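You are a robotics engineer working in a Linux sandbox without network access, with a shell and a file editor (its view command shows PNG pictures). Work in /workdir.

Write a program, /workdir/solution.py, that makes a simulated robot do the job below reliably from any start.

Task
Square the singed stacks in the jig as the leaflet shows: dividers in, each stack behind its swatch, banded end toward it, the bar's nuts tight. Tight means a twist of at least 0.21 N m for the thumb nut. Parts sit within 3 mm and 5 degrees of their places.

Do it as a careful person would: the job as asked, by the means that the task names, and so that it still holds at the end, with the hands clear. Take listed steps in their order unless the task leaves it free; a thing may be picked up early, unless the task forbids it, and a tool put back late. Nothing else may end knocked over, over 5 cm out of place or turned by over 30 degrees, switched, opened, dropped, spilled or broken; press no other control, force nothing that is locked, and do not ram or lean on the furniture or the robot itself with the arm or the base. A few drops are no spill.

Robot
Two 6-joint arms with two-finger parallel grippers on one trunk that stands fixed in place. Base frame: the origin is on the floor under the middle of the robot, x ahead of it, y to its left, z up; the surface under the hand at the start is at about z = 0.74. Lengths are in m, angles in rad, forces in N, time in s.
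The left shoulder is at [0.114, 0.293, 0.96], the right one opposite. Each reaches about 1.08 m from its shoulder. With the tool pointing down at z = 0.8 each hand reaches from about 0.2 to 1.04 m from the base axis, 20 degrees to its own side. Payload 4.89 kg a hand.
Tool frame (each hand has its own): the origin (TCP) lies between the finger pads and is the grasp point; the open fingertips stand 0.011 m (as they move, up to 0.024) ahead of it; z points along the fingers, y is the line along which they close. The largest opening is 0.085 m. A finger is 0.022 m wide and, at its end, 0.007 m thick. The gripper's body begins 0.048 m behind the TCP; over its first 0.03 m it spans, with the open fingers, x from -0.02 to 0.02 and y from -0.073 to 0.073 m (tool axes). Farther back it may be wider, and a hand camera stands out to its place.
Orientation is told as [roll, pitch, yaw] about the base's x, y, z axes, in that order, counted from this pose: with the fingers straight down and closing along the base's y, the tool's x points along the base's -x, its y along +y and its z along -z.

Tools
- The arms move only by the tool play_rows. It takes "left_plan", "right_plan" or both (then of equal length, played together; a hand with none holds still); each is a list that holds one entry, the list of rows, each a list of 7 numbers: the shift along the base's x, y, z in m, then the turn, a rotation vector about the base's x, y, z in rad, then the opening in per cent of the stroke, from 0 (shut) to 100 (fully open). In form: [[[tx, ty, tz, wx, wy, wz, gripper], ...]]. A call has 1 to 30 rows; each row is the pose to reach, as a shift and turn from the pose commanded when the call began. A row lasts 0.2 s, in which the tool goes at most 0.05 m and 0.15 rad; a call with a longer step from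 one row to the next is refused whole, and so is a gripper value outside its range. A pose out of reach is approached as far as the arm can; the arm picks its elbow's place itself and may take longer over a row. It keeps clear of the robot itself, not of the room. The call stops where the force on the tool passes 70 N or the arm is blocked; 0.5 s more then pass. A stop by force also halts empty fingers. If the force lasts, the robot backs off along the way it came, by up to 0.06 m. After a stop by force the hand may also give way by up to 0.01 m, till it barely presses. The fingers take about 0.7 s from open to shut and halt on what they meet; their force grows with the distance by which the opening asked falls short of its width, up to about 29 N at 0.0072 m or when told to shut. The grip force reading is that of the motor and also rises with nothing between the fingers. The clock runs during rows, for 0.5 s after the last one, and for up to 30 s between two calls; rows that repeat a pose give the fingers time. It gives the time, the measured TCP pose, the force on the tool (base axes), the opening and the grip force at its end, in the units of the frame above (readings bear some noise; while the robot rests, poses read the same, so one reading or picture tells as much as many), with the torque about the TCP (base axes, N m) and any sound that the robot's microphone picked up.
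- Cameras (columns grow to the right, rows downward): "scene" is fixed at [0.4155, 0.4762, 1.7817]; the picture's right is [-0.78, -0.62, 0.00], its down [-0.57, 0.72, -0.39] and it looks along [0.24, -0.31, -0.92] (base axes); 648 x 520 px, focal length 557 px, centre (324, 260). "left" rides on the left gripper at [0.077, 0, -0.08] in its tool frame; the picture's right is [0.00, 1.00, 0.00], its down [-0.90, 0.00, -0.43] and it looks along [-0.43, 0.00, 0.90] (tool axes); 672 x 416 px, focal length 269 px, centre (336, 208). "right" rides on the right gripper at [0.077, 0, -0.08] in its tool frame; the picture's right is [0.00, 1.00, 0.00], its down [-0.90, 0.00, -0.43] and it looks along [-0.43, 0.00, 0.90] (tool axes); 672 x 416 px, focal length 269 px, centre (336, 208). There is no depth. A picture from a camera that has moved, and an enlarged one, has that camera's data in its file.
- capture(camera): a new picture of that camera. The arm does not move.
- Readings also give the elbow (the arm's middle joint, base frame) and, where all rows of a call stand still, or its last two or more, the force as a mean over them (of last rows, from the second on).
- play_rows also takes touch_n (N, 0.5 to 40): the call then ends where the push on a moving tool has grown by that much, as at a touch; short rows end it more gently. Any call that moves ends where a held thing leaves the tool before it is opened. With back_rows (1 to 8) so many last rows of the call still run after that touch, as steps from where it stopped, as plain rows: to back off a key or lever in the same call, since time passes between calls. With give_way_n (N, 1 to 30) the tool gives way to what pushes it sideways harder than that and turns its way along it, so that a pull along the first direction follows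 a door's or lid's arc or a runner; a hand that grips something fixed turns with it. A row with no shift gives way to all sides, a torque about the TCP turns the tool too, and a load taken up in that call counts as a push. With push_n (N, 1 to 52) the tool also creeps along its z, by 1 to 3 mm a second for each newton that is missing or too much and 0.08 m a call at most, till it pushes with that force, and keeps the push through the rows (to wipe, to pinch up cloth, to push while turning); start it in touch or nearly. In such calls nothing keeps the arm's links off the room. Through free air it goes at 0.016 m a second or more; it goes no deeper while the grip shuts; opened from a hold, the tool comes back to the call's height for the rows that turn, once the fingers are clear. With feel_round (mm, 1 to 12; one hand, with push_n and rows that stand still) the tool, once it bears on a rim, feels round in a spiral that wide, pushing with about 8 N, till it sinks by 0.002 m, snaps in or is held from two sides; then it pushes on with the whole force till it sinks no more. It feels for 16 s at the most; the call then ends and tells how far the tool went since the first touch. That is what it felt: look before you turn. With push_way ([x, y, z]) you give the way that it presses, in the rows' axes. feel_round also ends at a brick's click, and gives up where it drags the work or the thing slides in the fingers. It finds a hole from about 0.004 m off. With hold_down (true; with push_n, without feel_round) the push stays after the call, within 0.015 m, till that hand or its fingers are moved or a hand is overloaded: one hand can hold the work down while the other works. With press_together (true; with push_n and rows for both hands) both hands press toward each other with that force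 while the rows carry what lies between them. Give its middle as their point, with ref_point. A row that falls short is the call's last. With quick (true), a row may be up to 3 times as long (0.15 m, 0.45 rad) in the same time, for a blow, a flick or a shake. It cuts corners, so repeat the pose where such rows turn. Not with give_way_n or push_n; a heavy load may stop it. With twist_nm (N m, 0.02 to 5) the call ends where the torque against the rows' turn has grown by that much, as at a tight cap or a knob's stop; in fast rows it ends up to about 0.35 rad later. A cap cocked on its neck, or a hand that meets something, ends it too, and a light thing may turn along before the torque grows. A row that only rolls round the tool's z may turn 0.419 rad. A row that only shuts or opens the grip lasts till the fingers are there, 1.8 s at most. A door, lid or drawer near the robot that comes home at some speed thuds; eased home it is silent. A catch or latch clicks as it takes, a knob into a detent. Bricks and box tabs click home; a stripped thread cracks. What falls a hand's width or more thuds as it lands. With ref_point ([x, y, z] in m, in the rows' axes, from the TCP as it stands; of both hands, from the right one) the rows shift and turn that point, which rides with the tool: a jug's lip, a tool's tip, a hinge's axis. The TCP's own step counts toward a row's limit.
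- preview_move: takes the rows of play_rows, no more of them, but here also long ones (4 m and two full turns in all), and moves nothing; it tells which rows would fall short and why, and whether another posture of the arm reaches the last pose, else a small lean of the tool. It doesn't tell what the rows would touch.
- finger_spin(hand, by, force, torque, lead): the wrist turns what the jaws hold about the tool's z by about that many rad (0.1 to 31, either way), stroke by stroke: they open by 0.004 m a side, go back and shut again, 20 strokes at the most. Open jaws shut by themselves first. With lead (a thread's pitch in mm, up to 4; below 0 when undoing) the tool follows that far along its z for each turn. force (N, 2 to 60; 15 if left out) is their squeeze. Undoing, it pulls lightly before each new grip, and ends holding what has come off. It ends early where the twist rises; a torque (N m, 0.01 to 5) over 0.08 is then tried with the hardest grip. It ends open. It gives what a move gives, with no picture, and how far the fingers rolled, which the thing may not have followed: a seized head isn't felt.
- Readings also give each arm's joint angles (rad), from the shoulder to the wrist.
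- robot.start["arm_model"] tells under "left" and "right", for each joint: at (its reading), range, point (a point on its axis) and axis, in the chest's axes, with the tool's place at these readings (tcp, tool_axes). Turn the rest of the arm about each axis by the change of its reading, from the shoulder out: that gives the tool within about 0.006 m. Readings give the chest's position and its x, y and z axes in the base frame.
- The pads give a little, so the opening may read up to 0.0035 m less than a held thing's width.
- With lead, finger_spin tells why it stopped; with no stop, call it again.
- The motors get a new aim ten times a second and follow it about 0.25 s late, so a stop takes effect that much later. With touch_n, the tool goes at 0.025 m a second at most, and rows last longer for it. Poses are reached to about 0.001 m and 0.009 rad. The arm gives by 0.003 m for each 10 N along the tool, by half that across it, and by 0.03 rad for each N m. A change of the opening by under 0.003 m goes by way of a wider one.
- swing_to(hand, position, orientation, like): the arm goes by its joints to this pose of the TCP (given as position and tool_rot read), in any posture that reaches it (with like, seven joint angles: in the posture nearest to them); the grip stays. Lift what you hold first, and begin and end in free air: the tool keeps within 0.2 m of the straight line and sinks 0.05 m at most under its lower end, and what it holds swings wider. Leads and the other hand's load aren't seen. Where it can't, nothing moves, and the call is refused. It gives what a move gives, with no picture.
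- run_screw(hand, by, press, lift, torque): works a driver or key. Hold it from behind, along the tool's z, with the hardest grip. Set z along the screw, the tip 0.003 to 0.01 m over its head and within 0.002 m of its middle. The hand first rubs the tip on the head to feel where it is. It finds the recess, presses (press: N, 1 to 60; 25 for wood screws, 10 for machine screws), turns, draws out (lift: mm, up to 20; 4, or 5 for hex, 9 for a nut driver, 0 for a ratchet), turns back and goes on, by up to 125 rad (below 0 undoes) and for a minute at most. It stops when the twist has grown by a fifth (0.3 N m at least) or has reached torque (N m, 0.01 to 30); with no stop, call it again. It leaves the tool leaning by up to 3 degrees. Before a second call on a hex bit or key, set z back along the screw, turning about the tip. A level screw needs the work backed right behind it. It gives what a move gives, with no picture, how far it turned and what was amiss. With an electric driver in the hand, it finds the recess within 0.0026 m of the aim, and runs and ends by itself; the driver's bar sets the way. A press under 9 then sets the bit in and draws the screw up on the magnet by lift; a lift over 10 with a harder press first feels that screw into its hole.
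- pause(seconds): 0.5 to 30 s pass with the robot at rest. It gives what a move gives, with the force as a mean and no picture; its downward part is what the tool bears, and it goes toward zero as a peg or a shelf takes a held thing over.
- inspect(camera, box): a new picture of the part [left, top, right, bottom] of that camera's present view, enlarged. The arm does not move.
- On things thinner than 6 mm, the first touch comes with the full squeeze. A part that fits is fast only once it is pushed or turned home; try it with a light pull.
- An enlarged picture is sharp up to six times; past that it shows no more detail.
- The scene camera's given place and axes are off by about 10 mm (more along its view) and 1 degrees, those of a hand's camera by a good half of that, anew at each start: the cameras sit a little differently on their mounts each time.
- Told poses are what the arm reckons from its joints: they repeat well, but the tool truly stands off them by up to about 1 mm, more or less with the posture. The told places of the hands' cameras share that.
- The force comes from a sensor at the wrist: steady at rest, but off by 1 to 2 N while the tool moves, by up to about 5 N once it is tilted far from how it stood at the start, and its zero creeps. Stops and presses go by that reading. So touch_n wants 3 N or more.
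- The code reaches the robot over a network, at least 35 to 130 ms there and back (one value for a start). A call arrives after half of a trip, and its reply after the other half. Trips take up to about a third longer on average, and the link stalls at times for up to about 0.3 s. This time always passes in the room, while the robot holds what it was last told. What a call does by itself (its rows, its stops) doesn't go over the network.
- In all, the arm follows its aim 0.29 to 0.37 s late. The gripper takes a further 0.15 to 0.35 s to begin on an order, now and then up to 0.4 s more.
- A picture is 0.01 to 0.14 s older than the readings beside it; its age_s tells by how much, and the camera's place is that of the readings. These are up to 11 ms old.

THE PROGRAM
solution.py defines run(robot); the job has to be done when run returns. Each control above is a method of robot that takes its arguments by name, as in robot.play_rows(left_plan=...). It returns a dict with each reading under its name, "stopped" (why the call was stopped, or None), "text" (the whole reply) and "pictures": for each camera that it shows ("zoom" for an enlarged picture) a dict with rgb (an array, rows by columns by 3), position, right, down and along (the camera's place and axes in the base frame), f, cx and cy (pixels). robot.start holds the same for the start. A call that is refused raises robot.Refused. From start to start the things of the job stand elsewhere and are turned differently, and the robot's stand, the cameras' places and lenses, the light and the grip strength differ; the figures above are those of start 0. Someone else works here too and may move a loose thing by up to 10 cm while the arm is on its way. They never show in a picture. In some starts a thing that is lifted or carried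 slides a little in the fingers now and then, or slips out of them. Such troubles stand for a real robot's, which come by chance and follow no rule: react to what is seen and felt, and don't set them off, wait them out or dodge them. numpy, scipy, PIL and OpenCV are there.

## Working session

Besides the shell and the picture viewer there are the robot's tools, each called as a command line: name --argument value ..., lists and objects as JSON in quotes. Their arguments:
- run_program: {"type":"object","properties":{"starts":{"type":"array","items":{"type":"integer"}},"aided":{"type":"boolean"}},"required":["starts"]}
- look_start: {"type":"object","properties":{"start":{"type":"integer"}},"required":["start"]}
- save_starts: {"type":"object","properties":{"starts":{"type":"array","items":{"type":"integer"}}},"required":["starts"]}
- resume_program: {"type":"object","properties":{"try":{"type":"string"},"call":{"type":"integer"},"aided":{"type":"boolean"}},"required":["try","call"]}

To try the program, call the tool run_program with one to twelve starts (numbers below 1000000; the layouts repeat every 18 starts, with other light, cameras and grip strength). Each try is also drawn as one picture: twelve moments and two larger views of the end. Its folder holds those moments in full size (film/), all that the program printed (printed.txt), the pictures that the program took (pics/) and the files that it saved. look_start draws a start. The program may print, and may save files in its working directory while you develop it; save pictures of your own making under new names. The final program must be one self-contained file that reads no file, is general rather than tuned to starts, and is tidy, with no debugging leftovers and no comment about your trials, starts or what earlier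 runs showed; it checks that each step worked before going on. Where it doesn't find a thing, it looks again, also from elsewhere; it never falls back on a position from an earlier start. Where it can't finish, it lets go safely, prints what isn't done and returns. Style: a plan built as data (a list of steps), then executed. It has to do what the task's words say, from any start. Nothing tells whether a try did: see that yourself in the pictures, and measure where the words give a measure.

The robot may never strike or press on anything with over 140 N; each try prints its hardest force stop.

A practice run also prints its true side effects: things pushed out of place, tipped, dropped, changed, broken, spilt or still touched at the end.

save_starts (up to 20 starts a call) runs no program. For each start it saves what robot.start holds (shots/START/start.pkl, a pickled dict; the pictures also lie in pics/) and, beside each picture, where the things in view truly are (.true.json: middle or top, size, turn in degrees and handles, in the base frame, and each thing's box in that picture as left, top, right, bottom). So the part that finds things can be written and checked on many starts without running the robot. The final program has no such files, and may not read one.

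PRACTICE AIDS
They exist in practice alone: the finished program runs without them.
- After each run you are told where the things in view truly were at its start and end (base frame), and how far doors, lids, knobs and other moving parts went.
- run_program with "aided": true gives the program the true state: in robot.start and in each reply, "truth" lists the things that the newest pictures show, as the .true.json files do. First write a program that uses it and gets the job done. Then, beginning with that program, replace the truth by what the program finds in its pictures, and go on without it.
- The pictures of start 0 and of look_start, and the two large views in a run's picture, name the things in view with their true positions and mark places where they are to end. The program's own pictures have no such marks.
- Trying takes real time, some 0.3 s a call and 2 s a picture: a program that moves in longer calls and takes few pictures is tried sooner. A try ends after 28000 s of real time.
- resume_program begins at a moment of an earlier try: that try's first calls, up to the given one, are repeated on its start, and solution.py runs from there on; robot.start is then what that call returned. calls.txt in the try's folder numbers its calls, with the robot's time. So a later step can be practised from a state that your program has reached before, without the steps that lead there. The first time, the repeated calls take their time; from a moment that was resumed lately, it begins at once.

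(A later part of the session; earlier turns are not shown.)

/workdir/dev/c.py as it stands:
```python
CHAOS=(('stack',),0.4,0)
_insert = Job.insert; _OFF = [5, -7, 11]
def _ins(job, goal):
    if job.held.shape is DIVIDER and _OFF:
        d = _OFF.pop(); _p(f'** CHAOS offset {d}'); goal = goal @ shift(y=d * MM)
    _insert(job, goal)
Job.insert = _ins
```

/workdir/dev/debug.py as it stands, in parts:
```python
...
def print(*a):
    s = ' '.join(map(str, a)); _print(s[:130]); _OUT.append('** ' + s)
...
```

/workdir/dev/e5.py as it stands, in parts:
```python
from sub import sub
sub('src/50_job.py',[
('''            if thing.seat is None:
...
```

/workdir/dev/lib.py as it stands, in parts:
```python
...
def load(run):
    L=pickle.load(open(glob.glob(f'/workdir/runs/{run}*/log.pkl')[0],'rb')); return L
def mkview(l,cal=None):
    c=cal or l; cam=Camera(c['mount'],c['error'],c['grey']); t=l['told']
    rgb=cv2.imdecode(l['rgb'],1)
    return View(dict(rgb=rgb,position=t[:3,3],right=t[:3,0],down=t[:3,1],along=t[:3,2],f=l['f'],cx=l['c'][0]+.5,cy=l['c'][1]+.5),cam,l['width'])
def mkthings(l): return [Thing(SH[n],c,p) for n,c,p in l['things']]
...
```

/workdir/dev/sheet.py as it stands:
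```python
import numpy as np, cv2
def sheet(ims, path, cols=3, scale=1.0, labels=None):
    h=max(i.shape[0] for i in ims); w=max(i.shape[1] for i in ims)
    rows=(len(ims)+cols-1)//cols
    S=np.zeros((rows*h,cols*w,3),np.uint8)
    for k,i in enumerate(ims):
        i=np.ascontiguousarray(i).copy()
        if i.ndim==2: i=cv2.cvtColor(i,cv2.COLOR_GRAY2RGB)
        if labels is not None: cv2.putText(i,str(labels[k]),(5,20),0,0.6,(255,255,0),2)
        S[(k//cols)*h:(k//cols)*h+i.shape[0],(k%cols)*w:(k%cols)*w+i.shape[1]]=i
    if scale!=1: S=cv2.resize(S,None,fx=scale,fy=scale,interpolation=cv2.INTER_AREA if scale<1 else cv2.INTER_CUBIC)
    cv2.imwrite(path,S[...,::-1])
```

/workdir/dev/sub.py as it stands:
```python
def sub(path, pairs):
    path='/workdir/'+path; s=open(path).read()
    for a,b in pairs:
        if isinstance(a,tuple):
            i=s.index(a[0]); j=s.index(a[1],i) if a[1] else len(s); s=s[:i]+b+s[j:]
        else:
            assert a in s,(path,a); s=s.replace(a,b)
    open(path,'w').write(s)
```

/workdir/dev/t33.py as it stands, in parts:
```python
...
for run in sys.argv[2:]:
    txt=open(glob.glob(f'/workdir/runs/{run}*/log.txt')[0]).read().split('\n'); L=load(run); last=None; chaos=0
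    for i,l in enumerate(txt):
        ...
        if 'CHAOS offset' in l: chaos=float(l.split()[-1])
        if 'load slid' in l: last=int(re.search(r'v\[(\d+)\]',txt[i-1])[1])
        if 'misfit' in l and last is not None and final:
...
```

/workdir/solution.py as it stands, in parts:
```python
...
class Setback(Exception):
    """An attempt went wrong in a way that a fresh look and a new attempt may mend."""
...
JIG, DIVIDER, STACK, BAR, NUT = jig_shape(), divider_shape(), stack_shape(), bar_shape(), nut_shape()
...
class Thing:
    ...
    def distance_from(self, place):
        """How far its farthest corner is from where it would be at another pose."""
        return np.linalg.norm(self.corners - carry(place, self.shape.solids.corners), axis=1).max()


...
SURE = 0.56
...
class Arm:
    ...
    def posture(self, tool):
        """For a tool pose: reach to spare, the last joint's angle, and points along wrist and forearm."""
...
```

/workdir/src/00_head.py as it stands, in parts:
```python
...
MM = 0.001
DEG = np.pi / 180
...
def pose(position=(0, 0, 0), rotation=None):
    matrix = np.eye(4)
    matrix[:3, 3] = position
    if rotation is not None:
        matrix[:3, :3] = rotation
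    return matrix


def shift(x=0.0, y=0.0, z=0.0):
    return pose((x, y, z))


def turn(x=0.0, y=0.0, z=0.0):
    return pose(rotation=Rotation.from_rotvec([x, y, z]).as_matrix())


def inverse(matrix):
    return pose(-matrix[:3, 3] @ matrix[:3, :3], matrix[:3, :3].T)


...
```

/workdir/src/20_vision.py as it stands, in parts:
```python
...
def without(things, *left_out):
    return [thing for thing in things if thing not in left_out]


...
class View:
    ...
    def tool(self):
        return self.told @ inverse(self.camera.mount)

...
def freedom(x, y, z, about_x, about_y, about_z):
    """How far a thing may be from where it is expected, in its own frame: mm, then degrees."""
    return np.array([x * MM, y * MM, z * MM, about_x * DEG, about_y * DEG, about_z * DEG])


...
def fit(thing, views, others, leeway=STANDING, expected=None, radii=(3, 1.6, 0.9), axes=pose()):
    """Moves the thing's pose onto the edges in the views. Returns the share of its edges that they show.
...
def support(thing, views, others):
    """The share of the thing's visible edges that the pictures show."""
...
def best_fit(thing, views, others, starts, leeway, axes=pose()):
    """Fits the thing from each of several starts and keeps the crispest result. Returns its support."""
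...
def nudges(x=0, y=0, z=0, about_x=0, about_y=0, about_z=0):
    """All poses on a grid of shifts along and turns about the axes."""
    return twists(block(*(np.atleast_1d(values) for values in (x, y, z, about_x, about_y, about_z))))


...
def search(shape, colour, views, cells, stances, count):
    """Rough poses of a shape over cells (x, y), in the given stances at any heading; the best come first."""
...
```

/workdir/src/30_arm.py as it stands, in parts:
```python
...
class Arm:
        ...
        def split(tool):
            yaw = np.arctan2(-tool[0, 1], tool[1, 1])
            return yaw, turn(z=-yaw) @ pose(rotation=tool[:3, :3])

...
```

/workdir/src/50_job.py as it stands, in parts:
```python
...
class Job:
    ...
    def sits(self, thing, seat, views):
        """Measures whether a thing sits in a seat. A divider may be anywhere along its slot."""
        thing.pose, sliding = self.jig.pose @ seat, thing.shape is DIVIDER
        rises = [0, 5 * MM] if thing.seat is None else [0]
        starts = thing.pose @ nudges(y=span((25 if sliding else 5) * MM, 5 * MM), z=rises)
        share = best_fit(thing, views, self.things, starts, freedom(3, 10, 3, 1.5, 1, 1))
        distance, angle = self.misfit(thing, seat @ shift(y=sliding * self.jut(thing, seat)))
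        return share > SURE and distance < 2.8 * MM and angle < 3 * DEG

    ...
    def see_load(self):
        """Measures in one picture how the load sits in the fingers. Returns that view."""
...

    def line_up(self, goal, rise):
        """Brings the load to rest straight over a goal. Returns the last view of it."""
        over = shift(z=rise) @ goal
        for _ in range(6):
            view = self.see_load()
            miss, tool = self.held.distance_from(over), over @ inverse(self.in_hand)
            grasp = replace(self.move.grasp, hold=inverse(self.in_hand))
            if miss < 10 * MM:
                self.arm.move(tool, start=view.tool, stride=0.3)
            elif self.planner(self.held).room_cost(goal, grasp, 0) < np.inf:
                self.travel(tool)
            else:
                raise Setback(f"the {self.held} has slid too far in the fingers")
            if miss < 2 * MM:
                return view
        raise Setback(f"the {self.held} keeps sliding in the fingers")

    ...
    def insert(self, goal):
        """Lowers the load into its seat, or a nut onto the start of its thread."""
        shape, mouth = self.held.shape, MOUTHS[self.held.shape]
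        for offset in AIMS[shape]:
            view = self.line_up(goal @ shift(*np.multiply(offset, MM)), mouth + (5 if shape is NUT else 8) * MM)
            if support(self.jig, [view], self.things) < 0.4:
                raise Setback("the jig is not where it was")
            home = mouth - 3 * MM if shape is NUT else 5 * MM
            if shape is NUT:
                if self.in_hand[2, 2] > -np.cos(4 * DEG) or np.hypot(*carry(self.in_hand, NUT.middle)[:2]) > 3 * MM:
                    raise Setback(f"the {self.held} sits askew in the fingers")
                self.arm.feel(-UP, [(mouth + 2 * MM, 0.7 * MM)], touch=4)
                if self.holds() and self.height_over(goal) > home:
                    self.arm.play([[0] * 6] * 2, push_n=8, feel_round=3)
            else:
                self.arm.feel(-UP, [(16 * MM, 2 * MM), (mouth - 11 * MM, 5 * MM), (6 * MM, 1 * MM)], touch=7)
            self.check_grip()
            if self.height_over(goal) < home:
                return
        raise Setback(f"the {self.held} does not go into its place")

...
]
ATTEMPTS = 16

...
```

```bash
cd /workdir && cat dev/lib.py && cat dev/debug.py && cat src/30_arm.py
```

```text
import glob, pickle, time, sys, json
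for _f in sorted(glob.glob('/workdir/src/[0-9]*.py')): exec(compile(open(_f).read(), _f, 'exec'))
from sheet import sheet
np.set_printoptions(precision=2, suppress=True, linewidth=170)
KIND={'squaring jig':(JIG,'wooden'),'divider':(DIVIDER,'red'),'clamp bar':(BAR,'steel'),'thumb nut':(NUT,'brass')}
for _c in('black','blue','grey','brown'): KIND[_c+' lining stack']=(STACK,_c)
def true_things(T):
    out=[]
    for t in T:
        if t['name'] in KIND:
            sh,c=KIND[t['name']]
            out.append(Thing(sh,c,shift(*t['centre'][:2],t['centre'][2]-t['size'][2]/2)@turn(z=(t['yaw']+(90 if sh is BAR else 0))*DEG)))
    return out
def overlay(view,things,gain=1.0):
    im=np.clip(view.rgb*gain,0,255).astype(np.uint8)
    for t in things:
        p,_=view.visible_edges(t,things)
        for u in view.project(carry(t.pose,p)): im[int(round(u[1])),int(round(u[0]))]=(0,255,0)
    return im
SH={s.name:s for s in (JIG,DIVIDER,STACK,BAR,NUT,LEAFLET)}
def load(run):
    L=pickle.load(open(glob.glob(f'/workdir/runs/{run}*/log.pkl')[0],'rb')); return L
def mkview(l,cal=None):
    c=cal or l; cam=Camera(c['mount'],c['error'],c['grey']); t=l['told']
    rgb=cv2.imdecode(l['rgb'],1)
    return View(dict(rgb=rgb,position=t[:3,3],right=t[:3,0],down=t[:3,1],along=t[:3,2],f=l['f'],cx=l['c'][0]+.5,cy=l['c'][1]+.5),cam,l['width'])
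def mkthings(l): return [Thing(SH[n],c,p) for n,c,p in l['things']]
class Fake:
    class Refused(Exception): pass
def job_at(run,call):
    A=pickle.load(open(glob.glob(f'/workdir/runs/{run}*/states.pkl')[0],'rb')); S=A[call]
    r=Fake(); r.start=pickle.load(open(f'/workdir/shots/{int(run.split("start")[1])%18}/start.pkl','rb')); job=Job(r)
    sh=dict(SH,snag=SNAG)
    job.camera.mount,job.camera.error,job.camera.grey=S['cam']; job.bays=S['bays']
    job.things=[Thing(sh[n],c,p,s) for n,c,p,s in S['things']]; job.jig=job.things[0]; job.outline=ConvexHull(S.get('outline',np.vstack([t.corners for t in job.things])[:,:2]))
    if S.get('ground'): job.ground=Ground.__new__(Ground); vars(job.ground).update(S['ground'])
    return job
def topview(job,extra=(),paths=(),centre=None,scale=1.0,size=(900,620)):
    c=job.jig.middle if centre is None else centre; Rm=turn(z=135*DEG)[:2,:2]
    px=lambda p:np.int32(((np.asarray(p)[...,:2]-c[:2])@Rm.T*(1,-1))*1000*scale+np.array(size)/2)
    im=np.full((size[1],size[0],3),235,np.uint8)
    col=dict(red=(200,40,40),blue=(40,60,200),brown=(130,80,40),black=(20,20,20),grey=(130,130,130),steel=(120,160,170),brass=(220,180,0),wooden=(200,160,100),white=(255,255,255))
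    cv2.polylines(im,[px(job.outline.points[job.outline.vertices])],True,(0,160,0))
    for t in job.things:
        for cl in t.shape.solids.clouds:
            h=cv2.convexHull(px(carry(t.pose,cl))); cv2.fillConvexPoly(im,h,col.get(t.colour,(255,0,255))); cv2.polylines(im,[h],True,(0,0,0))
    for pts,colour in extra: cv2.polylines(im,[cv2.convexHull(px(pts))],True,colour)
    for pts,colour in paths:
        for u in px(pts): cv2.circle(im,tuple(map(int,u)),1,colour,-1)
    return im
def pics(run):
    out=[]
    for f in sorted(glob.glob(f'/workdir/runs/{run}*/pics/*.json'),key=lambda f:int(f.split('/')[-1].split('_')[0])):
        if f.endswith(('left.json','zoom.json')): out.append(f)
    return out
def readpic(f):
    j=json.load(open(f)); j['rgb']=cv2.imread(f[:-4]+'png')[...,::-1].copy(); return j
def survey_job(run):
    """Replays the survey of a final-build run on its saved pictures."""
    P=pics(run); r=Fake(); r.start=pickle.load(open(f'/workdir/shots/{int(run.split("start")[1])%18}/start.pkl','rb')); job=Job(r)
    it=iter(P[1:]); job.idle.move=lambda *a,**k:None; job.V=[]
    def travel(goal):
        job.arm.reply=dict(job.arm.reply,left_position=goal[:3,3],left_tool_rot=Rotation.from_matrix((goal@POINTING_DOWN)[:3,:3]).as_euler('xyz'))
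    def look(zoom=1):
        job.V.append(View(readpic(next(it)),job.camera,0.0852)); return job.V[-1]
    job.travel=travel; job.look=look; job.survey(); return job,P


# ---- debug hooks
import time as _time, pickle as _pickle, traceback as _tb, resource as _res
np.set_printoptions(precision=1, suppress=True, linewidth=200)
_LOG = []; _J = [None]; _N = [0]; _OUT = []; _STATES = {}; _RESUME = None; CHAOS = None
_print = print
def print(*a):
    s = ' '.join(map(str, a)); _print(s[:130]); _OUT.append('** ' + s)
def _p(*a): _OUT.append(' '.join(map(str, a)))
def _six(m): return untwist(m) / freedom(1, 1, 1, 1, 1, 1)
def _wrap(owner, name, after):
    f = getattr(owner, name)
    def g(*a, **k):
        r = f(*a, **k); after(r, *a, **k); return r
    setattr(owner, name, g)
def _call(r, arm, control, **k):
    q = arm.reply; opts = {a: b for a, b in k.items() if 'plan' not in a}
    n = [len(b[0]) for a, b in k.items() if 'plan' in a]
    _p(f'   [{_N[0]}] t={q["t"]:.0f} {control[:4]} {arm.side[0]} {n} {opts or ""} p={arm.pose[:3, 3] * 1e3} w={arm.width * 1e3:.1f} F={np.array(arm.reading("ft_force"))} T={np.array(arm.reading("ft_torque")) * 100} {r or ""}',
       {a: b for a, b in q.items() if not a.startswith(('left_', 'right_', 'chest', 'left joints', 'right joints')) and a not in ('t', 'text', 'stopped', 'pictures', 'arm_model', 'truth')} or '')
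    _N[0] += 1
_wrap(Arm, 'call', _call)
def _look(v, job, zoom=1):
    _LOG.append(dict(rgb=cv2.imencode('.png', v.rgb)[1], told=v.told, f=v.focal, c=v.centre, width=job.arm.width, mount=job.camera.mount, error=job.camera.error, grey=job.camera.grey,
                     things=[(t.shape.name, t.colour, t.pose) for t in job.things], held=job.held and job.things.index(job.held), in_hand=job.in_hand))
    v.n = len(_LOG) - 1; _p(f'   [{_N[0]}] pic {v.n}'); _N[0] += 1
_wrap(Job, 'look', _look)
_depth = [0]
_fit = fit
def fit(thing, views, others, *a, **k):
    p = thing.pose; r = _fit(thing, views, others, *a, **k)
    if not _depth[0]: _p(f'  fit {thing} v{[v.n for v in views]} sup={r:.2f} tint={thing.shape is LEAFLET or tint(thing, views, others):.2f} d={_six(inverse(p) @ thing.pose)}')
    return r
def _quiet(name, after, owner=None):
    f = getattr(owner, name) if owner else globals()[name]
    def g(*a, **k):
        _depth[0] += 1; t = _time.process_time()
        try: r = f(*a, **k)
        finally: _depth[0] -= 1
        if after and not _depth[0]: _p(f'  {name} {_time.process_time() - t:.1f}s', after(r, *a, **k))
        return r
    if owner: setattr(owner, name, g)
    else: globals()[name] = g
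def _where(t, p=None):
    p = t.pose if p is None else p
    return f'{carry(p, t.shape.middle) * 1e3}up{(p[2, :3] * 100).round()}'.replace('.', ' ', 0)
_quiet('detect', lambda r, sh, c, *a: f'{c} {sh.name} ' + ' '.join(f'{q:.2f}{t.middle * 1e3}{heading(t.pose) / DEG:.0f}' for q, t in r[:4]))
_quiet('calibrate', lambda r, j, v: f'{r * 100} err={_six(v[0].camera.error)} jig={j.pose[:3, 3] * 1e3} {heading(j.pose) / DEG:.1f}')
_quiet('sight', None)
_quiet('best_fit', lambda r, t, v, o, *a: f'{t} v{[x.n for x in v]} sup={r:.2f} crisp={crispness(t, v, o):.2f}')
_quiet('run', lambda r, h, *a: f'HUNT {h.thing} v{[x.n for x in h.views]} ' + ' '.join(f'{q:.2f}{_where(t)}' for q, t in r[:3]), Hunt)
_quiet('fit_freely', None)
_quiet('fit_resting', lambda r, t, v, o, z: f'{t} {r:.2f} {_where(t)}')
def _mv(m, job, *a):
    g = m.grasp; tip = carry(g.hold, [0, 0, finger_reach(g.width)])
    lean = [np.arccos(-(p @ g.hold)[2, 2]) / DEG for p in (m.thing.pose, m.goal)]
    return f'MOVE {m.thing} c={m.cost:.1f} w={g.width * 1e3:.0f} tip={(tip * 1e3).round()} lean={lean[0]:.0f}>{lean[1]:.0f} ' + ('seat' if m.final else 'park' + _where(m.thing, m.goal))
_quiet('plan', _mv, Job)
_wrap(Job, 'sits', lambda r, job, thing, seat, v: _p(f'  misfit {thing} {_six(inverse(job.jig.pose @ seat) @ thing.pose)}'))
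_wrap(Job, 'push_flush', lambda r, job, *a: _p(f'** PUSH {r}'))
_wrap(Job, 'see_load', lambda r, job, *a: _p(f'  load slid {_six(job.in_hand @ job.move.grasp.hold)} jigsup={support(job.jig, [r], job.things):.2f}'))
_wrap(Job, 'read_swatches', lambda r, job, v: _p(job.bays))
_wrap(Job, 'take_stock', lambda r, job: _p('  stock', ' '.join(f'{t.colour[:3]}{"*" if t.seat is not None else ""}' for t in job.parts)))
_cert = certainty
def certainty(t, v, o):
    r = _cert(t, v, o)
    if not _depth[0] and r < 0.66: _p(f'  doubt {t} {r:.2f}')
    return r
_init = Job.__init__
def _i(self, robot):
    if 'left' not in robot.start.get('pictures', {}): robot.start['pictures'] = robot.capture(camera='left')['pictures']
    _J[0] = self; _init(self, robot)
    if _RESUME and robot.start['t'] > 5: _restore(self, _pickle.loads(_RESUME))
Job.__init__ = _i
_SH = {s.name: s for s in (JIG, DIVIDER, STACK, BAR, NUT, LEAFLET, SNAG)}
def _save(job, kind):
    m = job.move
    _STATES[_N[0]] = dict(kind=kind, calls=_N[0], cam=(job.camera.mount, job.camera.error, job.camera.grey), bays=job.bays, opening=job.arm.opening,
        things=[(t.shape.name, t.colour, t.pose, t.seat) for t in job.things], snags=[t.pose for t in job.snags], outline=job.outline.points,
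        ground=job.ground and vars(job.ground), move=m and (job.things.index(m.thing), vars(m.grasp), m.goal, m.cost, m.final), held=job.held is not None,
        in_hand=job.in_hand, origin=job.origin, pics=len(_LOG), arm=job.arm.pose)
    _STATES['first'] = {k: cv2.imencode('.jpg', v, [1, 80])[1] for k, v in job.first_pictures.items()} if len(job.first_pictures) != len(_STATES.get('first', ())) else _STATES['first']
    _p(f'== {kind} at call {_N[0]}')
def _restore(job, S):
    job.camera.mount, job.camera.error, job.camera.grey = S['cam']; job.bays = S['bays']; job.arm.opening = S['opening']
    job.things = [Thing(_SH[n], c, p, s) for n, c, p, s in S['things']]; job.jig = job.things[0]; _N[0] = S['calls']
    job.snags = [Thing(SNAG, '', p) for p in S['snags']]; job.outline = ConvexHull(S['outline'])
    job.first_pictures = {k: cv2.imdecode(v, 1) for k, v in S['first'].items()}
    if S['ground']: job.ground = Ground.__new__(Ground); vars(job.ground).update(S['ground'])
    if S['move']: i, g, *rest = S['move']; job.move = Move(job.things[i], Grasp(**g), *rest)
    job.held = job.move.thing if S['held'] else None; job.in_hand = S['in_hand']; job.origin = S['origin']; _KIND[0] = S['kind']
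_KIND = [None]
def _before(name, kind):
    f = getattr(Job, name)
    def g(job, *a):
        if job.outline and not _depth[0]: _save(job, kind)
        return f(job, *a)
    setattr(Job, name, g)
_before('plan', 'plan'); _before('recover', 'recover')
def _first(job):
    if _KIND[0] == 'recover': _KIND[0] = None; raise Setback('resumed')
    Job.survey(job)
PLAN[0] = (PLAN[0][0], _first)
_quiet('route', lambda r, d: f'n={len(r)}', Detour)
_follow = Arm.follow
_RNG = [None]; _DROPPED = set()
def _chaos_follow(arm, route, start=None):
    job = _J[0]
    if CHAOS and job.held and job.move.final and len(route) > 14 and job.held not in _DROPPED and job.held.shape.name in CHAOS[0]:
        if _RNG[0] is None: _RNG[0] = np.random.default_rng(int(abs(job.jig.pose[0, 3]) * 1e7) + CHAOS[2])
        _DROPPED.add(job.held)
        if _RNG[0].random() < CHAOS[1]:
            k = int(_RNG[0].integers(2, len(route) - 1)); _p(f'** CHAOS {job.held} row {k}/{len(route)}')
            if k > 24: _follow(arm, route[:k - 20], start); route = route[k - 20:]; k = 20; start = None
            here = arm.pose; pc = min(100, (arm.width + 0.008) / arm.STROKE * 100)
            rows = [[*map(float, t[:3, 3] - here[:3, 3]), *map(float, rotvec(t @ inverse(here))), 0.0 if i < k - 2 else pc] for i, t in enumerate(route[:k + 4])]
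            arm.call('play_rows', left_plan=[rows]); arm.grip(0)
            raise Setback('chaos drop')
    _follow(arm, route, start)
Arm.follow = _chaos_follow
_run = run
def run(robot):
    try: _run(robot)
    except Exception: _p('** ' + _tb.format_exc()[-900:]); _print(_tb.format_exc()[-500:])
    finally:
        _p('rss', _res.getrusage(0).ru_maxrss // 1024, 'cpu', int(_time.process_time()))
        open('log.txt', 'w').write('\n'.join(_OUT) + '\n')
        _pickle.dump(_LOG, open('log.pkl', 'wb')); _pickle.dump(_STATES, open('states.pkl', 'wb'))
# --------------------------------------------------------------------- arm

def in_rows(start, end):
    """The step from one pose to another, cut into as many equal rows as its length asks."""
    way, swing = end[:3, 3] - start[:3, 3], rotvec(end @ inverse(start))
    count = int(max(np.linalg.norm(way) / 0.049, np.linalg.norm(swing) / 0.147)) + 1
    return [shift(*part * way) @ about(start[:3, 3], turn(*part * swing)) @ start
            for part in np.arange(1, count + 1) / count]


class Arm:
    """One arm: its reach, its moves and its latest readings."""

    STROKE = 0.0852

    def __init__(self, robot, side):
        self.robot, self.side = robot, side
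        self.reply = robot.start
        self.opening = self.width
        model = robot.start["arm_model"][side]
        points = np.array(model["point"]) + robot.start["chest position"]
        axes, tcp = np.array(model["axis"]), np.add(model["tcp"], robot.start["chest position"])
        wrist = points[6] + axes[6] * ((points[5] - points[6]) @ axes[6])
        self.base = points[0]
        self.upper, self.fore = (np.linalg.norm(np.cross(points[j] - points[i], axes[1])) for i, j in ((1, 3), (3, 4)))
        self.wrist_length = abs((wrist - points[4]) @ axes[5])
        self.hand_length = np.linalg.norm(wrist - tcp)
        self.sideways = (wrist - self.base) @ axes[1]
        self.roll_limit = model["range"][6][1]

    def reading(self, name):
        return self.reply[f"{self.side}_{name}"]

    @property
    def pose(self):
        rotation = Rotation.from_euler("xyz", self.reading("tool_rot")).as_matrix()
        return pose(self.reading("position"), rotation) @ POINTING_DOWN

    @property
    def width(self):
        return self.reading("grip_width")

    def posture(self, tool):
        """For a tool pose: reach to spare, the last joint's angle, and points along wrist and forearm."""
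        x_axis, _, z_axis, tcp = tool[:3].T
        wrist = tcp - self.hand_length * z_axis
        out = wrist - self.base
        bearing = np.arctan2(out[1], out[0]) - np.arcsin(np.clip(self.sideways / np.hypot(*out[:2]), -1, 1))
        across = np.array([-np.sin(bearing), np.cos(bearing), 0])
        link = unit(np.cross(z_axis, across))
        bend = wrist - self.wrist_length * link
        hinge = bend - across * self.sideways
        spare = self.upper + self.fore - np.linalg.norm(hinge - self.base)
        roll = np.arctan2(np.cross(link, x_axis) @ z_axis, -link @ x_axis)
        links = [wrist + 0.06 * z_axis, wrist, (wrist + bend) / 2, bend, (bend + hinge) / 2, hinge,
                 *(hinge + part * (self.base - hinge) for part in (0.1, 0.2, 0.3))]
        return spare, roll, np.array(links)

    def reaches(self, tool, spare=0.003):
        has, roll, _ = self.posture(tool)
        return has > spare and abs(roll) < self.roll_limit - 0.1

    def within_reach(self, tool):
        """The pose, drawn toward the shoulder as far as the arm's reach asks."""
        inward = unit((self.base - tool[:3, 3]) * (1, 1, 0))
        return shift(*inward * 1.2 * max(0, 0.002 - self.posture(tool)[0])) @ tool

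    def route(self, start, goal, stride=1.0):
        """Tool poses along a straight line, yawing the way round that the last joint allows."""
        def split(tool):
            yaw = np.arctan2(-tool[0, 1], tool[1, 1])
            return yaw, turn(z=-yaw) @ pose(rotation=tool[:3, :3])

        (yaw, tilt), (goal_yaw, goal_tilt) = split(start), split(goal)
        sweep = wrap(goal_yaw - yaw)
        sweep += 2 * np.pi * round((self.posture(goal)[1] - self.posture(start)[1] - sweep) / (2 * np.pi))
        lean, way = rotvec(goal_tilt @ tilt.T), goal[:3, 3] - start[:3, 3]
        rows = max(np.linalg.norm(way) / 0.045, (abs(sweep) + np.linalg.norm(lean)) / 0.14) / stride
        pace = np.ones(int(rows) + 2)
        pace[0] = pace[-1] = 0.5
        return [pose(start[:3, 3] + part * way) @ turn(z=yaw + part * sweep) @ turn(*(part * lean)) @ tilt
                for part in np.cumsum(pace) / pace.sum()]

    def call(self, control, **arguments):
        self.reply = getattr(self.robot, control)(**arguments)
        return self.reply["stopped"] or next((name for name in self.reply if "out of reach" in name), None)

    def play(self, rows, **options):
        """Plays rows of shift and turn at the present opening; tells why they were stopped, if they were."""
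        percent = float(np.clip(100 * self.opening / self.STROKE, 0, 100))
        plan = [[*map(float, row), percent] for row in rows]
        return self.call("play_rows", **{f"{self.side}_plan": [plan]}, **options)

    def follow(self, route, start=None):
        """Plays a route of tool poses. start is the present pose, where a picture told it more finely."""
        here = self.pose if start is None else start
        route = [tool for pair in chain([here, *route]) for tool in in_rows(*pair)]
        for first in range(0, len(route), 29):
            leg = route[first:first + 29]
            rows = [[*(tool[:3, 3] - here[:3, 3]), *rotvec(tool @ inverse(here))] for tool in leg]
            stopped = self.play(rows + rows[-1:])
            if stopped:
                raise Setback(f"the arm was stopped on its way: {stopped}")
            here = leg[-1]

    def move(self, goal, start=None, stride=1.0):
        self.follow(self.route(self.pose if start is None else start, goal, stride), start)

    def feel(self, way, legs, touch):
        """Goes one way by legs of (length, step) until the push grows by touch. Tells whether it did."""
        steps = np.concatenate([np.full(count, length / count) for length, step in legs if length > 0
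                                for count in [int(np.ceil(length / step))]])
        for first in range(0, len(steps), 30):
            if self.play([[*way * length, 0, 0, 0] for length in np.cumsum(steps[first:first + 30])], touch_n=touch):
                return True
        return False

    def grip(self, opening):
        self.opening = min(opening, self.STROKE)
        self.play([[0] * 6] * 4)
```

```bash
cd /workdir/dev && cat > t34.py <<'EOF'
from lib import *
import re
rng=np.random.default_rng(0); rows=[]
for run in sys.argv[1:]:
    txt=open(glob.glob(f'/workdir/runs/{run}*/log.txt')[0]).read().split('\n'); L=load(run); last=None
    for i,l in enumerate(txt):
        if 'MOVE' in l: last=None; final=l.strip().endswith('seat')
        if 'load slid' in l: last=int(re.search(r'v\[(\d+)\]',txt[i-1])[1])
        if 'misfit' in l and last is not None and final:
            v=mkview(L[last]); th=mkthings(L[last]); k=L[last]['held']; t=th[k]; t.pose=v.tool@L[last+1]['in_hand']; jig=th[0]; o=without(th,jig)
            c=replace(jig); s=fit(c,[v],o,freedom(2,2,2,0.3,0.3,0.3)); true=c.pose; out=[]
            for r in (2,3,5,8,15,40):
                a=rng.uniform(0,7); c=replace(jig,pose=shift(r*MM*np.cos(a),r*MM*np.sin(a))@true@turn(z=rng.normal()*r*0.1*DEG)); s0=support(c,[v],o)
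                s1=fit(c,[v],o,freedom(2,2,2,0.3,0.3,0.3)); e=np.linalg.norm((c.pose@inverse(true)@t.pose-t.pose)[:2,3])*1e3
                out+=[s0,s1,e]
            rows.append([s,*out]); last=None
R=np.array(rows); print(len(R),'true',np.percentile(R[:,0],[0,10,50]))
for i,r in enumerate((2,3,5,8,15,40)):
    s0,s1,e=R[:,1+3*i:4+3*i].T; bad=e>1.5
    print(r,'unfit>0.4',(s0>0.4).mean().round(2),'bad',bad.mean().round(2),'bad&pass',[((s1>t)&bad).mean().round(2) for t in (0.4,0.5,0.56,0.62)],'good min',s1[~bad].min() if (~bad).any() else None)
EOF
timeout 550 python3 t34.py 023_start41 023_start42 023_start44 023_start45 018_start30
```

```text
52 true [0.68 0.84 0.89]
2 unfit>0.4 0.65 bad 0.15 bad&pass [np.float64(0.15), np.float64(0.15), np.float64(0.13), np.float64(0.13)] good min 0.6894409656524658
3 unfit>0.4 0.37 bad 0.42 bad&pass [np.float64(0.42), np.float64(0.4), np.float64(0.35), np.float64(0.31)] good min 0.6239833235740662
5 unfit>0.4 0.08 bad 1.0 bad&pass [np.float64(0.67), np.float64(0.42), np.float64(0.29), np.float64(0.12)] good min None
8 unfit>0.4 0.04 bad 1.0 bad&pass [np.float64(0.25), np.float64(0.13), np.float64(0.04), np.float64(0.02)] good min None
15 unfit>0.4 0.04 bad 1.0 bad&pass [np.float64(0.15), np.float64(0.1), np.float64(0.06), np.float64(0.02)] good min None
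40 unfit>0.4 0.0 bad 1.0 bad&pass [np.float64(0.0), np.float64(0.0), np.float64(0.0), np.float64(0.0)] good min None
```

```bash
cd /workdir/dev && cat > t35.py <<'EOF'
from lib import *
import re
rng=np.random.default_rng(0); rows=[]; T=[]
LW=freedom(3,3,1.5,0.3,0.3,0.3)
def seen(c,v,o):
    t=time.process_time()
    s=best_fit(c,[v],o,c.pose@nudges(x=[-2*MM,2*MM],y=[-2*MM,2*MM]),LW); T.append(time.process_time()-t); return s
for run in sys.argv[2:]:
    txt=open(glob.glob(f'/workdir/runs/{run}*/log.txt')[0]).read().split('\n'); L=load(run); last=None
    for i,l in enumerate(txt):
        if 'MOVE' in l: last=None; final=l.strip().endswith('seat')
        if 'load slid' in l: last=int(re.search(r'v\[(\d+)\]',txt[i-1])[1])
        if 'misfit' in l and last is not None and final:
            v=mkview(L[last]); th=mkthings(L[last]); k=L[last]['held']; t=th[k]; t.pose=v.tool@L[last+1]['in_hand']; jig=th[0]; o=without(th,jig)
            c=replace(jig); s=fit(c,[v],o,freedom(2,2,2,0.3,0.3,0.3)); true=c.pose; out=[]
            for r in (0,2,3,5,10):
                a=rng.uniform(0,7); c=replace(jig,pose=shift(r*MM*np.cos(a),r*MM*np.sin(a))@true@turn(z=rng.normal()*r*0.1*DEG) if r else jig.pose); s0=support(c,[v],o)
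                s1=seen(c,v,o); e=np.linalg.norm((c.pose@inverse(true)@t.pose-t.pose)[:2,3])*1e3
                out+=[s0,s1,e]
            rows.append([s,*out,t.shape.name]); last=None
pickle.dump(rows,open(sys.argv[1],'wb')); print(np.mean(T))
EOF
(timeout 570 python3 t35.py ../tmp/a.pkl 023_start41 023_start44 &  timeout 570 python3 t35.py ../tmp/b.pkl 023_start45 018_start30; wait)
cat > t36.py <<'EOF'
import pickle,numpy as np
rows=pickle.load(open('../tmp/a.pkl','rb'))+pickle.load(open('../tmp/b.pkl','rb'))
R=np.array([r[:-1] for r in rows]); N=np.array([r[-1] for r in rows])
for i,r in enumerate((0,2,3,5,10)):
    s0,s1,e=R[:,1+3*i:4+3*i].T; bad=e>1.2
    print(r,'bad',bad.mean().round(2),'bad&pass',[float(((s1>t)&bad).mean().round(2)) for t in (0.5,0.56,0.62)],'good min',s1[~bad].min() if (~bad).any() else None, [(str(n),float(x.round(1))) for n,x in zip(N[bad&(s1>.56)],e[bad&(s1>.56)])])
EOF
python3 t36.py
```

```text
0.44939552697999985
0.41951612923636367
0 bad 0.02 bad&pass [0.02, 0.02, 0.0] good min 0.8066037893295288 [('bar', 2.4)]
2 bad 0.02 bad&pass [0.02, 0.02, 0.02] good min 0.8066037893295288 [('bar', 2.2)]
3 bad 0.0 bad&pass [0.0, 0.0, 0.0] good min 0.8066037893295288 []
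5 bad 0.17 bad&pass [0.17, 0.17, 0.12] good min 0.8009478449821472 [('stack', 1.5), ('nut', 2.1), ('nut', 2.9), ('stack', 2.4), ('nut', 1.8), ('divider', 1.5), ('bar', 2.3)]
10 bad 0.98 bad&pass [0.36, 0.21, 0.19] good min 0.9095566272735596 [('divider', 12.0), ('stack', 11.7), ('nut', 8.0), ('divider', 10.3), ('divider', 12.0), ('divider', 10.6), ('divider', 12.0), ('stack', 10.1), ('nut', 11.0)]
```

```bash
cd /workdir/dev && python3 - <<'EOF'
from sub import sub
sub('src/50_job.py',[
('''    def line_up(self, goal, rise):
        """Brings the load to rest straight over a goal. Returns the last view of it."""
        over = shift(z=rise) @ goal
        for _ in range(6):
            view = self.see_load()
            miss, tool''','''    def jig_drift(self, view):
        """How the jig seems moved in a view, for the arm's reckoning is a little off in each posture."""
        seen = replace(self.jig)
        if fit(seen, [view], without(self.things, self.jig), freedom(2, 2, 2, 0.3, 0.3, 0.3)) < 0.5:
            raise Setback("the jig is not where it was")
        return seen.pose @ inverse(self.jig.pose)

    def line_up(self, goal, rise, in_jig=False):
        """Brings the load to rest straight over a goal."""
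        for _ in range(6):
            view, over = self.see_load(), shift(z=rise) @ goal
            if in_jig and self.held.distance_from(over) < 10 * MM:
                over = self.jig_drift(view) @ over
            miss, tool'''),
('''            if miss < 2 * MM:
                return view
''','''            if miss < 2 * MM:
                return
'''),
('''            view = self.line_up(goal @ shift(*np.multiply(offset, MM)), mouth + (5 if shape is NUT else 8) * MM)
            if support(self.jig, [view], self.things) < 0.4:
                raise Setback("the jig is not where it was")
''','''            self.line_up(goal @ shift(*np.multiply(offset, MM)), mouth + (5 if shape is NUT else 8) * MM, in_jig=True)
'''),
('''        return share > SURE and distance < 2.8 * MM and angle < 3 * DEG''',
'''        return share > SURE and distance < (2.5 if thing.shape is STACK else 2.8) * MM and angle < 3 * DEG'''),
('ATTEMPTS = 16','ATTEMPTS = 20'),
])
EOF
cd /workdir && grep -n "line_up\|jig_drift" src/*.py dev/debug.py dev/c.py; ./build.sh && python3 -c "import ast;ast.parse(open('solution.py').read())" && cat build.sh
```

```text
src/50_job.py:449:    def jig_drift(self, view):
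src/50_job.py:456:    def line_up(self, goal, rise, in_jig=False):
src/50_job.py:461:                over = self.jig_drift(view) @ over
src/50_job.py:492:        self.line_up(goal, 25 * MM)
src/50_job.py:503:            self.line_up(goal @ shift(*np.multiply(offset, MM)), mouth + (5 if shape is NUT else 8) * MM, in_jig=True)
2256 solution.py
#!/bin/sh
cd /workdir
if [ "$1" = final ]; then cat src/[0-9]*.py > solution.py; else cat src/[0-9]*.py dev/debug.py $1 > solution.py; fi
python3 -c "import ast;ast.parse(open('solution.py').read())" && wc -l solution.py
```

run_program --starts '[48,45]'

```text
start 48: the program ran to its end; ended at 1478 s after 402 calls; force stops 0; side effects: none; picture: runs/027_start48/film.png
truly, at the start (base frame, m): squaring jig middle [0.761, 0.226, 0.815], turned -135.0 degrees; black lining stack middle [0.449, 0.032, 0.802], turned -138.0 degrees; blue lining stack middle [0.862, 0.394, 0.802], turned -133.0 degrees; grey lining stack middle [0.556, 0.129, 0.802], turned 42.0 degrees; brown lining stack middle [0.96, 0.499, 0.802], turned -133.0 degrees; divider middle [1.009, 0.551, 0.784], turned -133.0 degrees; divider middle [0.908, 0.444, 0.784], turned -133.0 degrees; divider middle [0.505, 0.083, 0.784], turned -138.0 degrees; clamp bar middle [0.373, 0.003, 0.756], turned -48.0 degrees; thumb nut middle [0.869, 0.582, 0.757], turned 113.0 degrees; thumb nut middle [0.758, 0.491, 0.757], turned 137.0 degrees; divider board middle [0.456, 0.078, 0.75], turned -138.0 degrees; squaring leaflet middle [0.945, 0.031, 0.873], turned -142.0 degrees
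truly, at the end (base frame, m): squaring jig middle [0.767, 0.224, 0.815], turned -136.0 degrees; black lining stack middle [0.823, 0.278, 0.807], turned -136.0 degrees; blue lining stack middle [0.786, 0.243, 0.807], turned -136.0 degrees; grey lining stack middle [0.747, 0.205, 0.807], turned -136.0 degrees; brown lining stack middle [0.709, 0.169, 0.807], turned -136.0 degrees; divider middle [0.806, 0.259, 0.789], turned 44.0 degrees; divider middle [0.766, 0.223, 0.789], turned -136.0 degrees; divider middle [0.729, 0.187, 0.789], turned -136.0 degrees; clamp bar middle [0.763, 0.226, 0.868], turned -136.0 degrees; thumb nut middle [0.852, 0.312, 0.883], turned 101.0 degrees; thumb nut middle [0.675, 0.141, 0.883], turned 128.0 degrees; sandal leaflet middle [0.471, -0.627, 0.983], turned -135.0 degrees; squaring leaflet middle [0.945, 0.031, 0.873], turned -142.0 degrees; divider board middle [0.456, 0.078, 0.75], turned -138.0 degrees
dividers into their slots: the jig is not where it was
thumb nuts tight: the fingers did not close on the brass nut as they should
All steps are done.

start 45: the program ran to its end; ended at 971 s after 260 calls; force stops 0; side effects: none; picture: runs/027_start45/film.png
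truly, at the start (base frame, m): squaring jig middle [0.761, 0.226, 0.815], turned -135.0 degrees; black lining stack middle [0.488, 0.033, 0.802], turned -134.0 degrees; blue lining stack middle [0.852, 0.42, 0.802], turned -138.0 degrees; grey lining stack middle [0.563, 0.13, 0.802], turned 53.0 degrees; brown lining stack middle [0.959, 0.517, 0.802], turned -138.0 degrees; divider middle [1.013, 0.565, 0.784], turned -138.0 degrees; divider middle [0.902, 0.466, 0.784], turned -138.0 degrees; divider middle [0.523, 0.075, 0.784], turned -127.0 degrees; clamp bar middle [0.408, -0.029, 0.756], turned -37.0 degrees; thumb nut middle [0.864, 0.622, 0.757], turned 132.0 degrees; thumb nut middle [0.746, 0.54, 0.758], turned 128.0 degrees; divider board middle [0.475, 0.061, 0.75], turned -127.0 degrees; squaring leaflet middle [0.884, -0.036, 0.873], turned -134.0 degrees
truly, at the end (base frame, m): squaring jig middle [0.761, 0.226, 0.815], turned -135.0 degrees; black lining stack middle [0.817, 0.282, 0.807], turned -135.0 degrees; blue lining stack middle [0.78, 0.245, 0.807], turned -135.0 degrees; grey lining stack middle [0.742, 0.207, 0.807], turned -135.0 degrees; brown lining stack middle [0.706, 0.17, 0.807], turned -135.0 degrees; divider middle [0.799, 0.263, 0.789], turned -135.0 degrees; divider middle [0.762, 0.226, 0.789], turned -135.0 degrees; divider middle [0.725, 0.189, 0.789], turned -135.0 degrees; clamp bar middle [0.757, 0.229, 0.868], turned 45.0 degrees; thumb nut middle [0.845, 0.316, 0.883], turned 110.0 degrees; thumb nut middle [0.671, 0.142, 0.883], turned 114.0 degrees; sandal leaflet middle [0.471, -0.627, 0.983], turned -135.0 degrees; squaring leaflet middle [0.884, -0.036, 0.873], turned -134.0 degrees; divider board middle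 [0.475, 0.061, 0.75], turned -127.0 degrees
All steps are done.
```

```bash
cd /workdir && python3 dev/brief.py 027_start48 | cut -c1-200 | head -120
```

```text
##### 027_start48
p24 red divider c=2.5 w=16 tip=[0 14 43] lean=20>20 seat |0.81 |0.79B[-2.4 -0.7 19.6 0.2 16.6 1.1] |0.91B[-2.4 -0.8 20 0.5 18 0.5]  ** dividers into their slots: the jig is not where it was
r38 |0.91[-2.4 -0.8 20 0.7 18 0.3]  ? wooden jig 0.25
    H red divider v16-23 0.79[779.9 212.3 785.6]up[-97 -24 -1] 0.79[780 212.3 785.4]up[97 24 -2] 0.02[812 180.7 871.2]up[-2 2 100]
    H red divider v24-26 0.78[779.9 212.3 786.8]up[-97 -25 2] 0.78[779.8 212.3 786.8]up[97 -25 -1] 0.78[779.9 212.3 786.8]up[-97 25
p69 red divider c=4.9 w=70 tip=[-5 10 35] lean=41>35 park[638.3 -27 844.6]up[0 -100 0] |0.92 |0.94  ?esting 0.2s red divider 0.73 [636 -27.9 845.1]up[-0 100 0]
p300 brass nut c=0.7 w=29 tip=[0 0 4] lean=0>0 seat  ** thumb nuts tight: the fingers did not close on the brass nut as they should
r309  ? wooden jig 0.65 ? blue stack 0.54 ? brown stack 0.59 ? black stack 0.25 ? grey stack 0.57
    H brass nut v98-105 0.77[904.1 494.9 755.9]up[-0 -0 100] 0.00[867 581.6 761.8]up[0 -0 -100]
    H brass nut v106-108 0.94[903.7 494.5 758.4]up[-0 0 100] 0.90[903.7 494.5 758.4]up[-0 0 100] ? black stack 0.25
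    H black stack v98-105 0.56[822.8 277.1 806.5]up[0 0 100] 0.11[769.9 320.2 858.5]up[40 79 -46] 0.11[767.8 316.2 867.5]up[-37 -91
    H black stack v109-111 0.69[822.8 277.3 807.6]up[0 0 100] 0.11[779 303.7 879.6]up[-47 86 19] 0.10[808.2 271 904.9]up[-17 -18 97=> [-0.1 -0.1 1.1 -0.1 0.1 -0.1] => [-0.2 -0.1 1.5 0 -0.1 -0.1] => [0
p372 brass nut c=0.7 w=29 tip=[0 0 4] lean=0>1 seat |0.89 |0.87 |0.85 => [0.2 -1.4 0.2 0 -0 0]  ** All steps are done. rss 394 cpu 235
```

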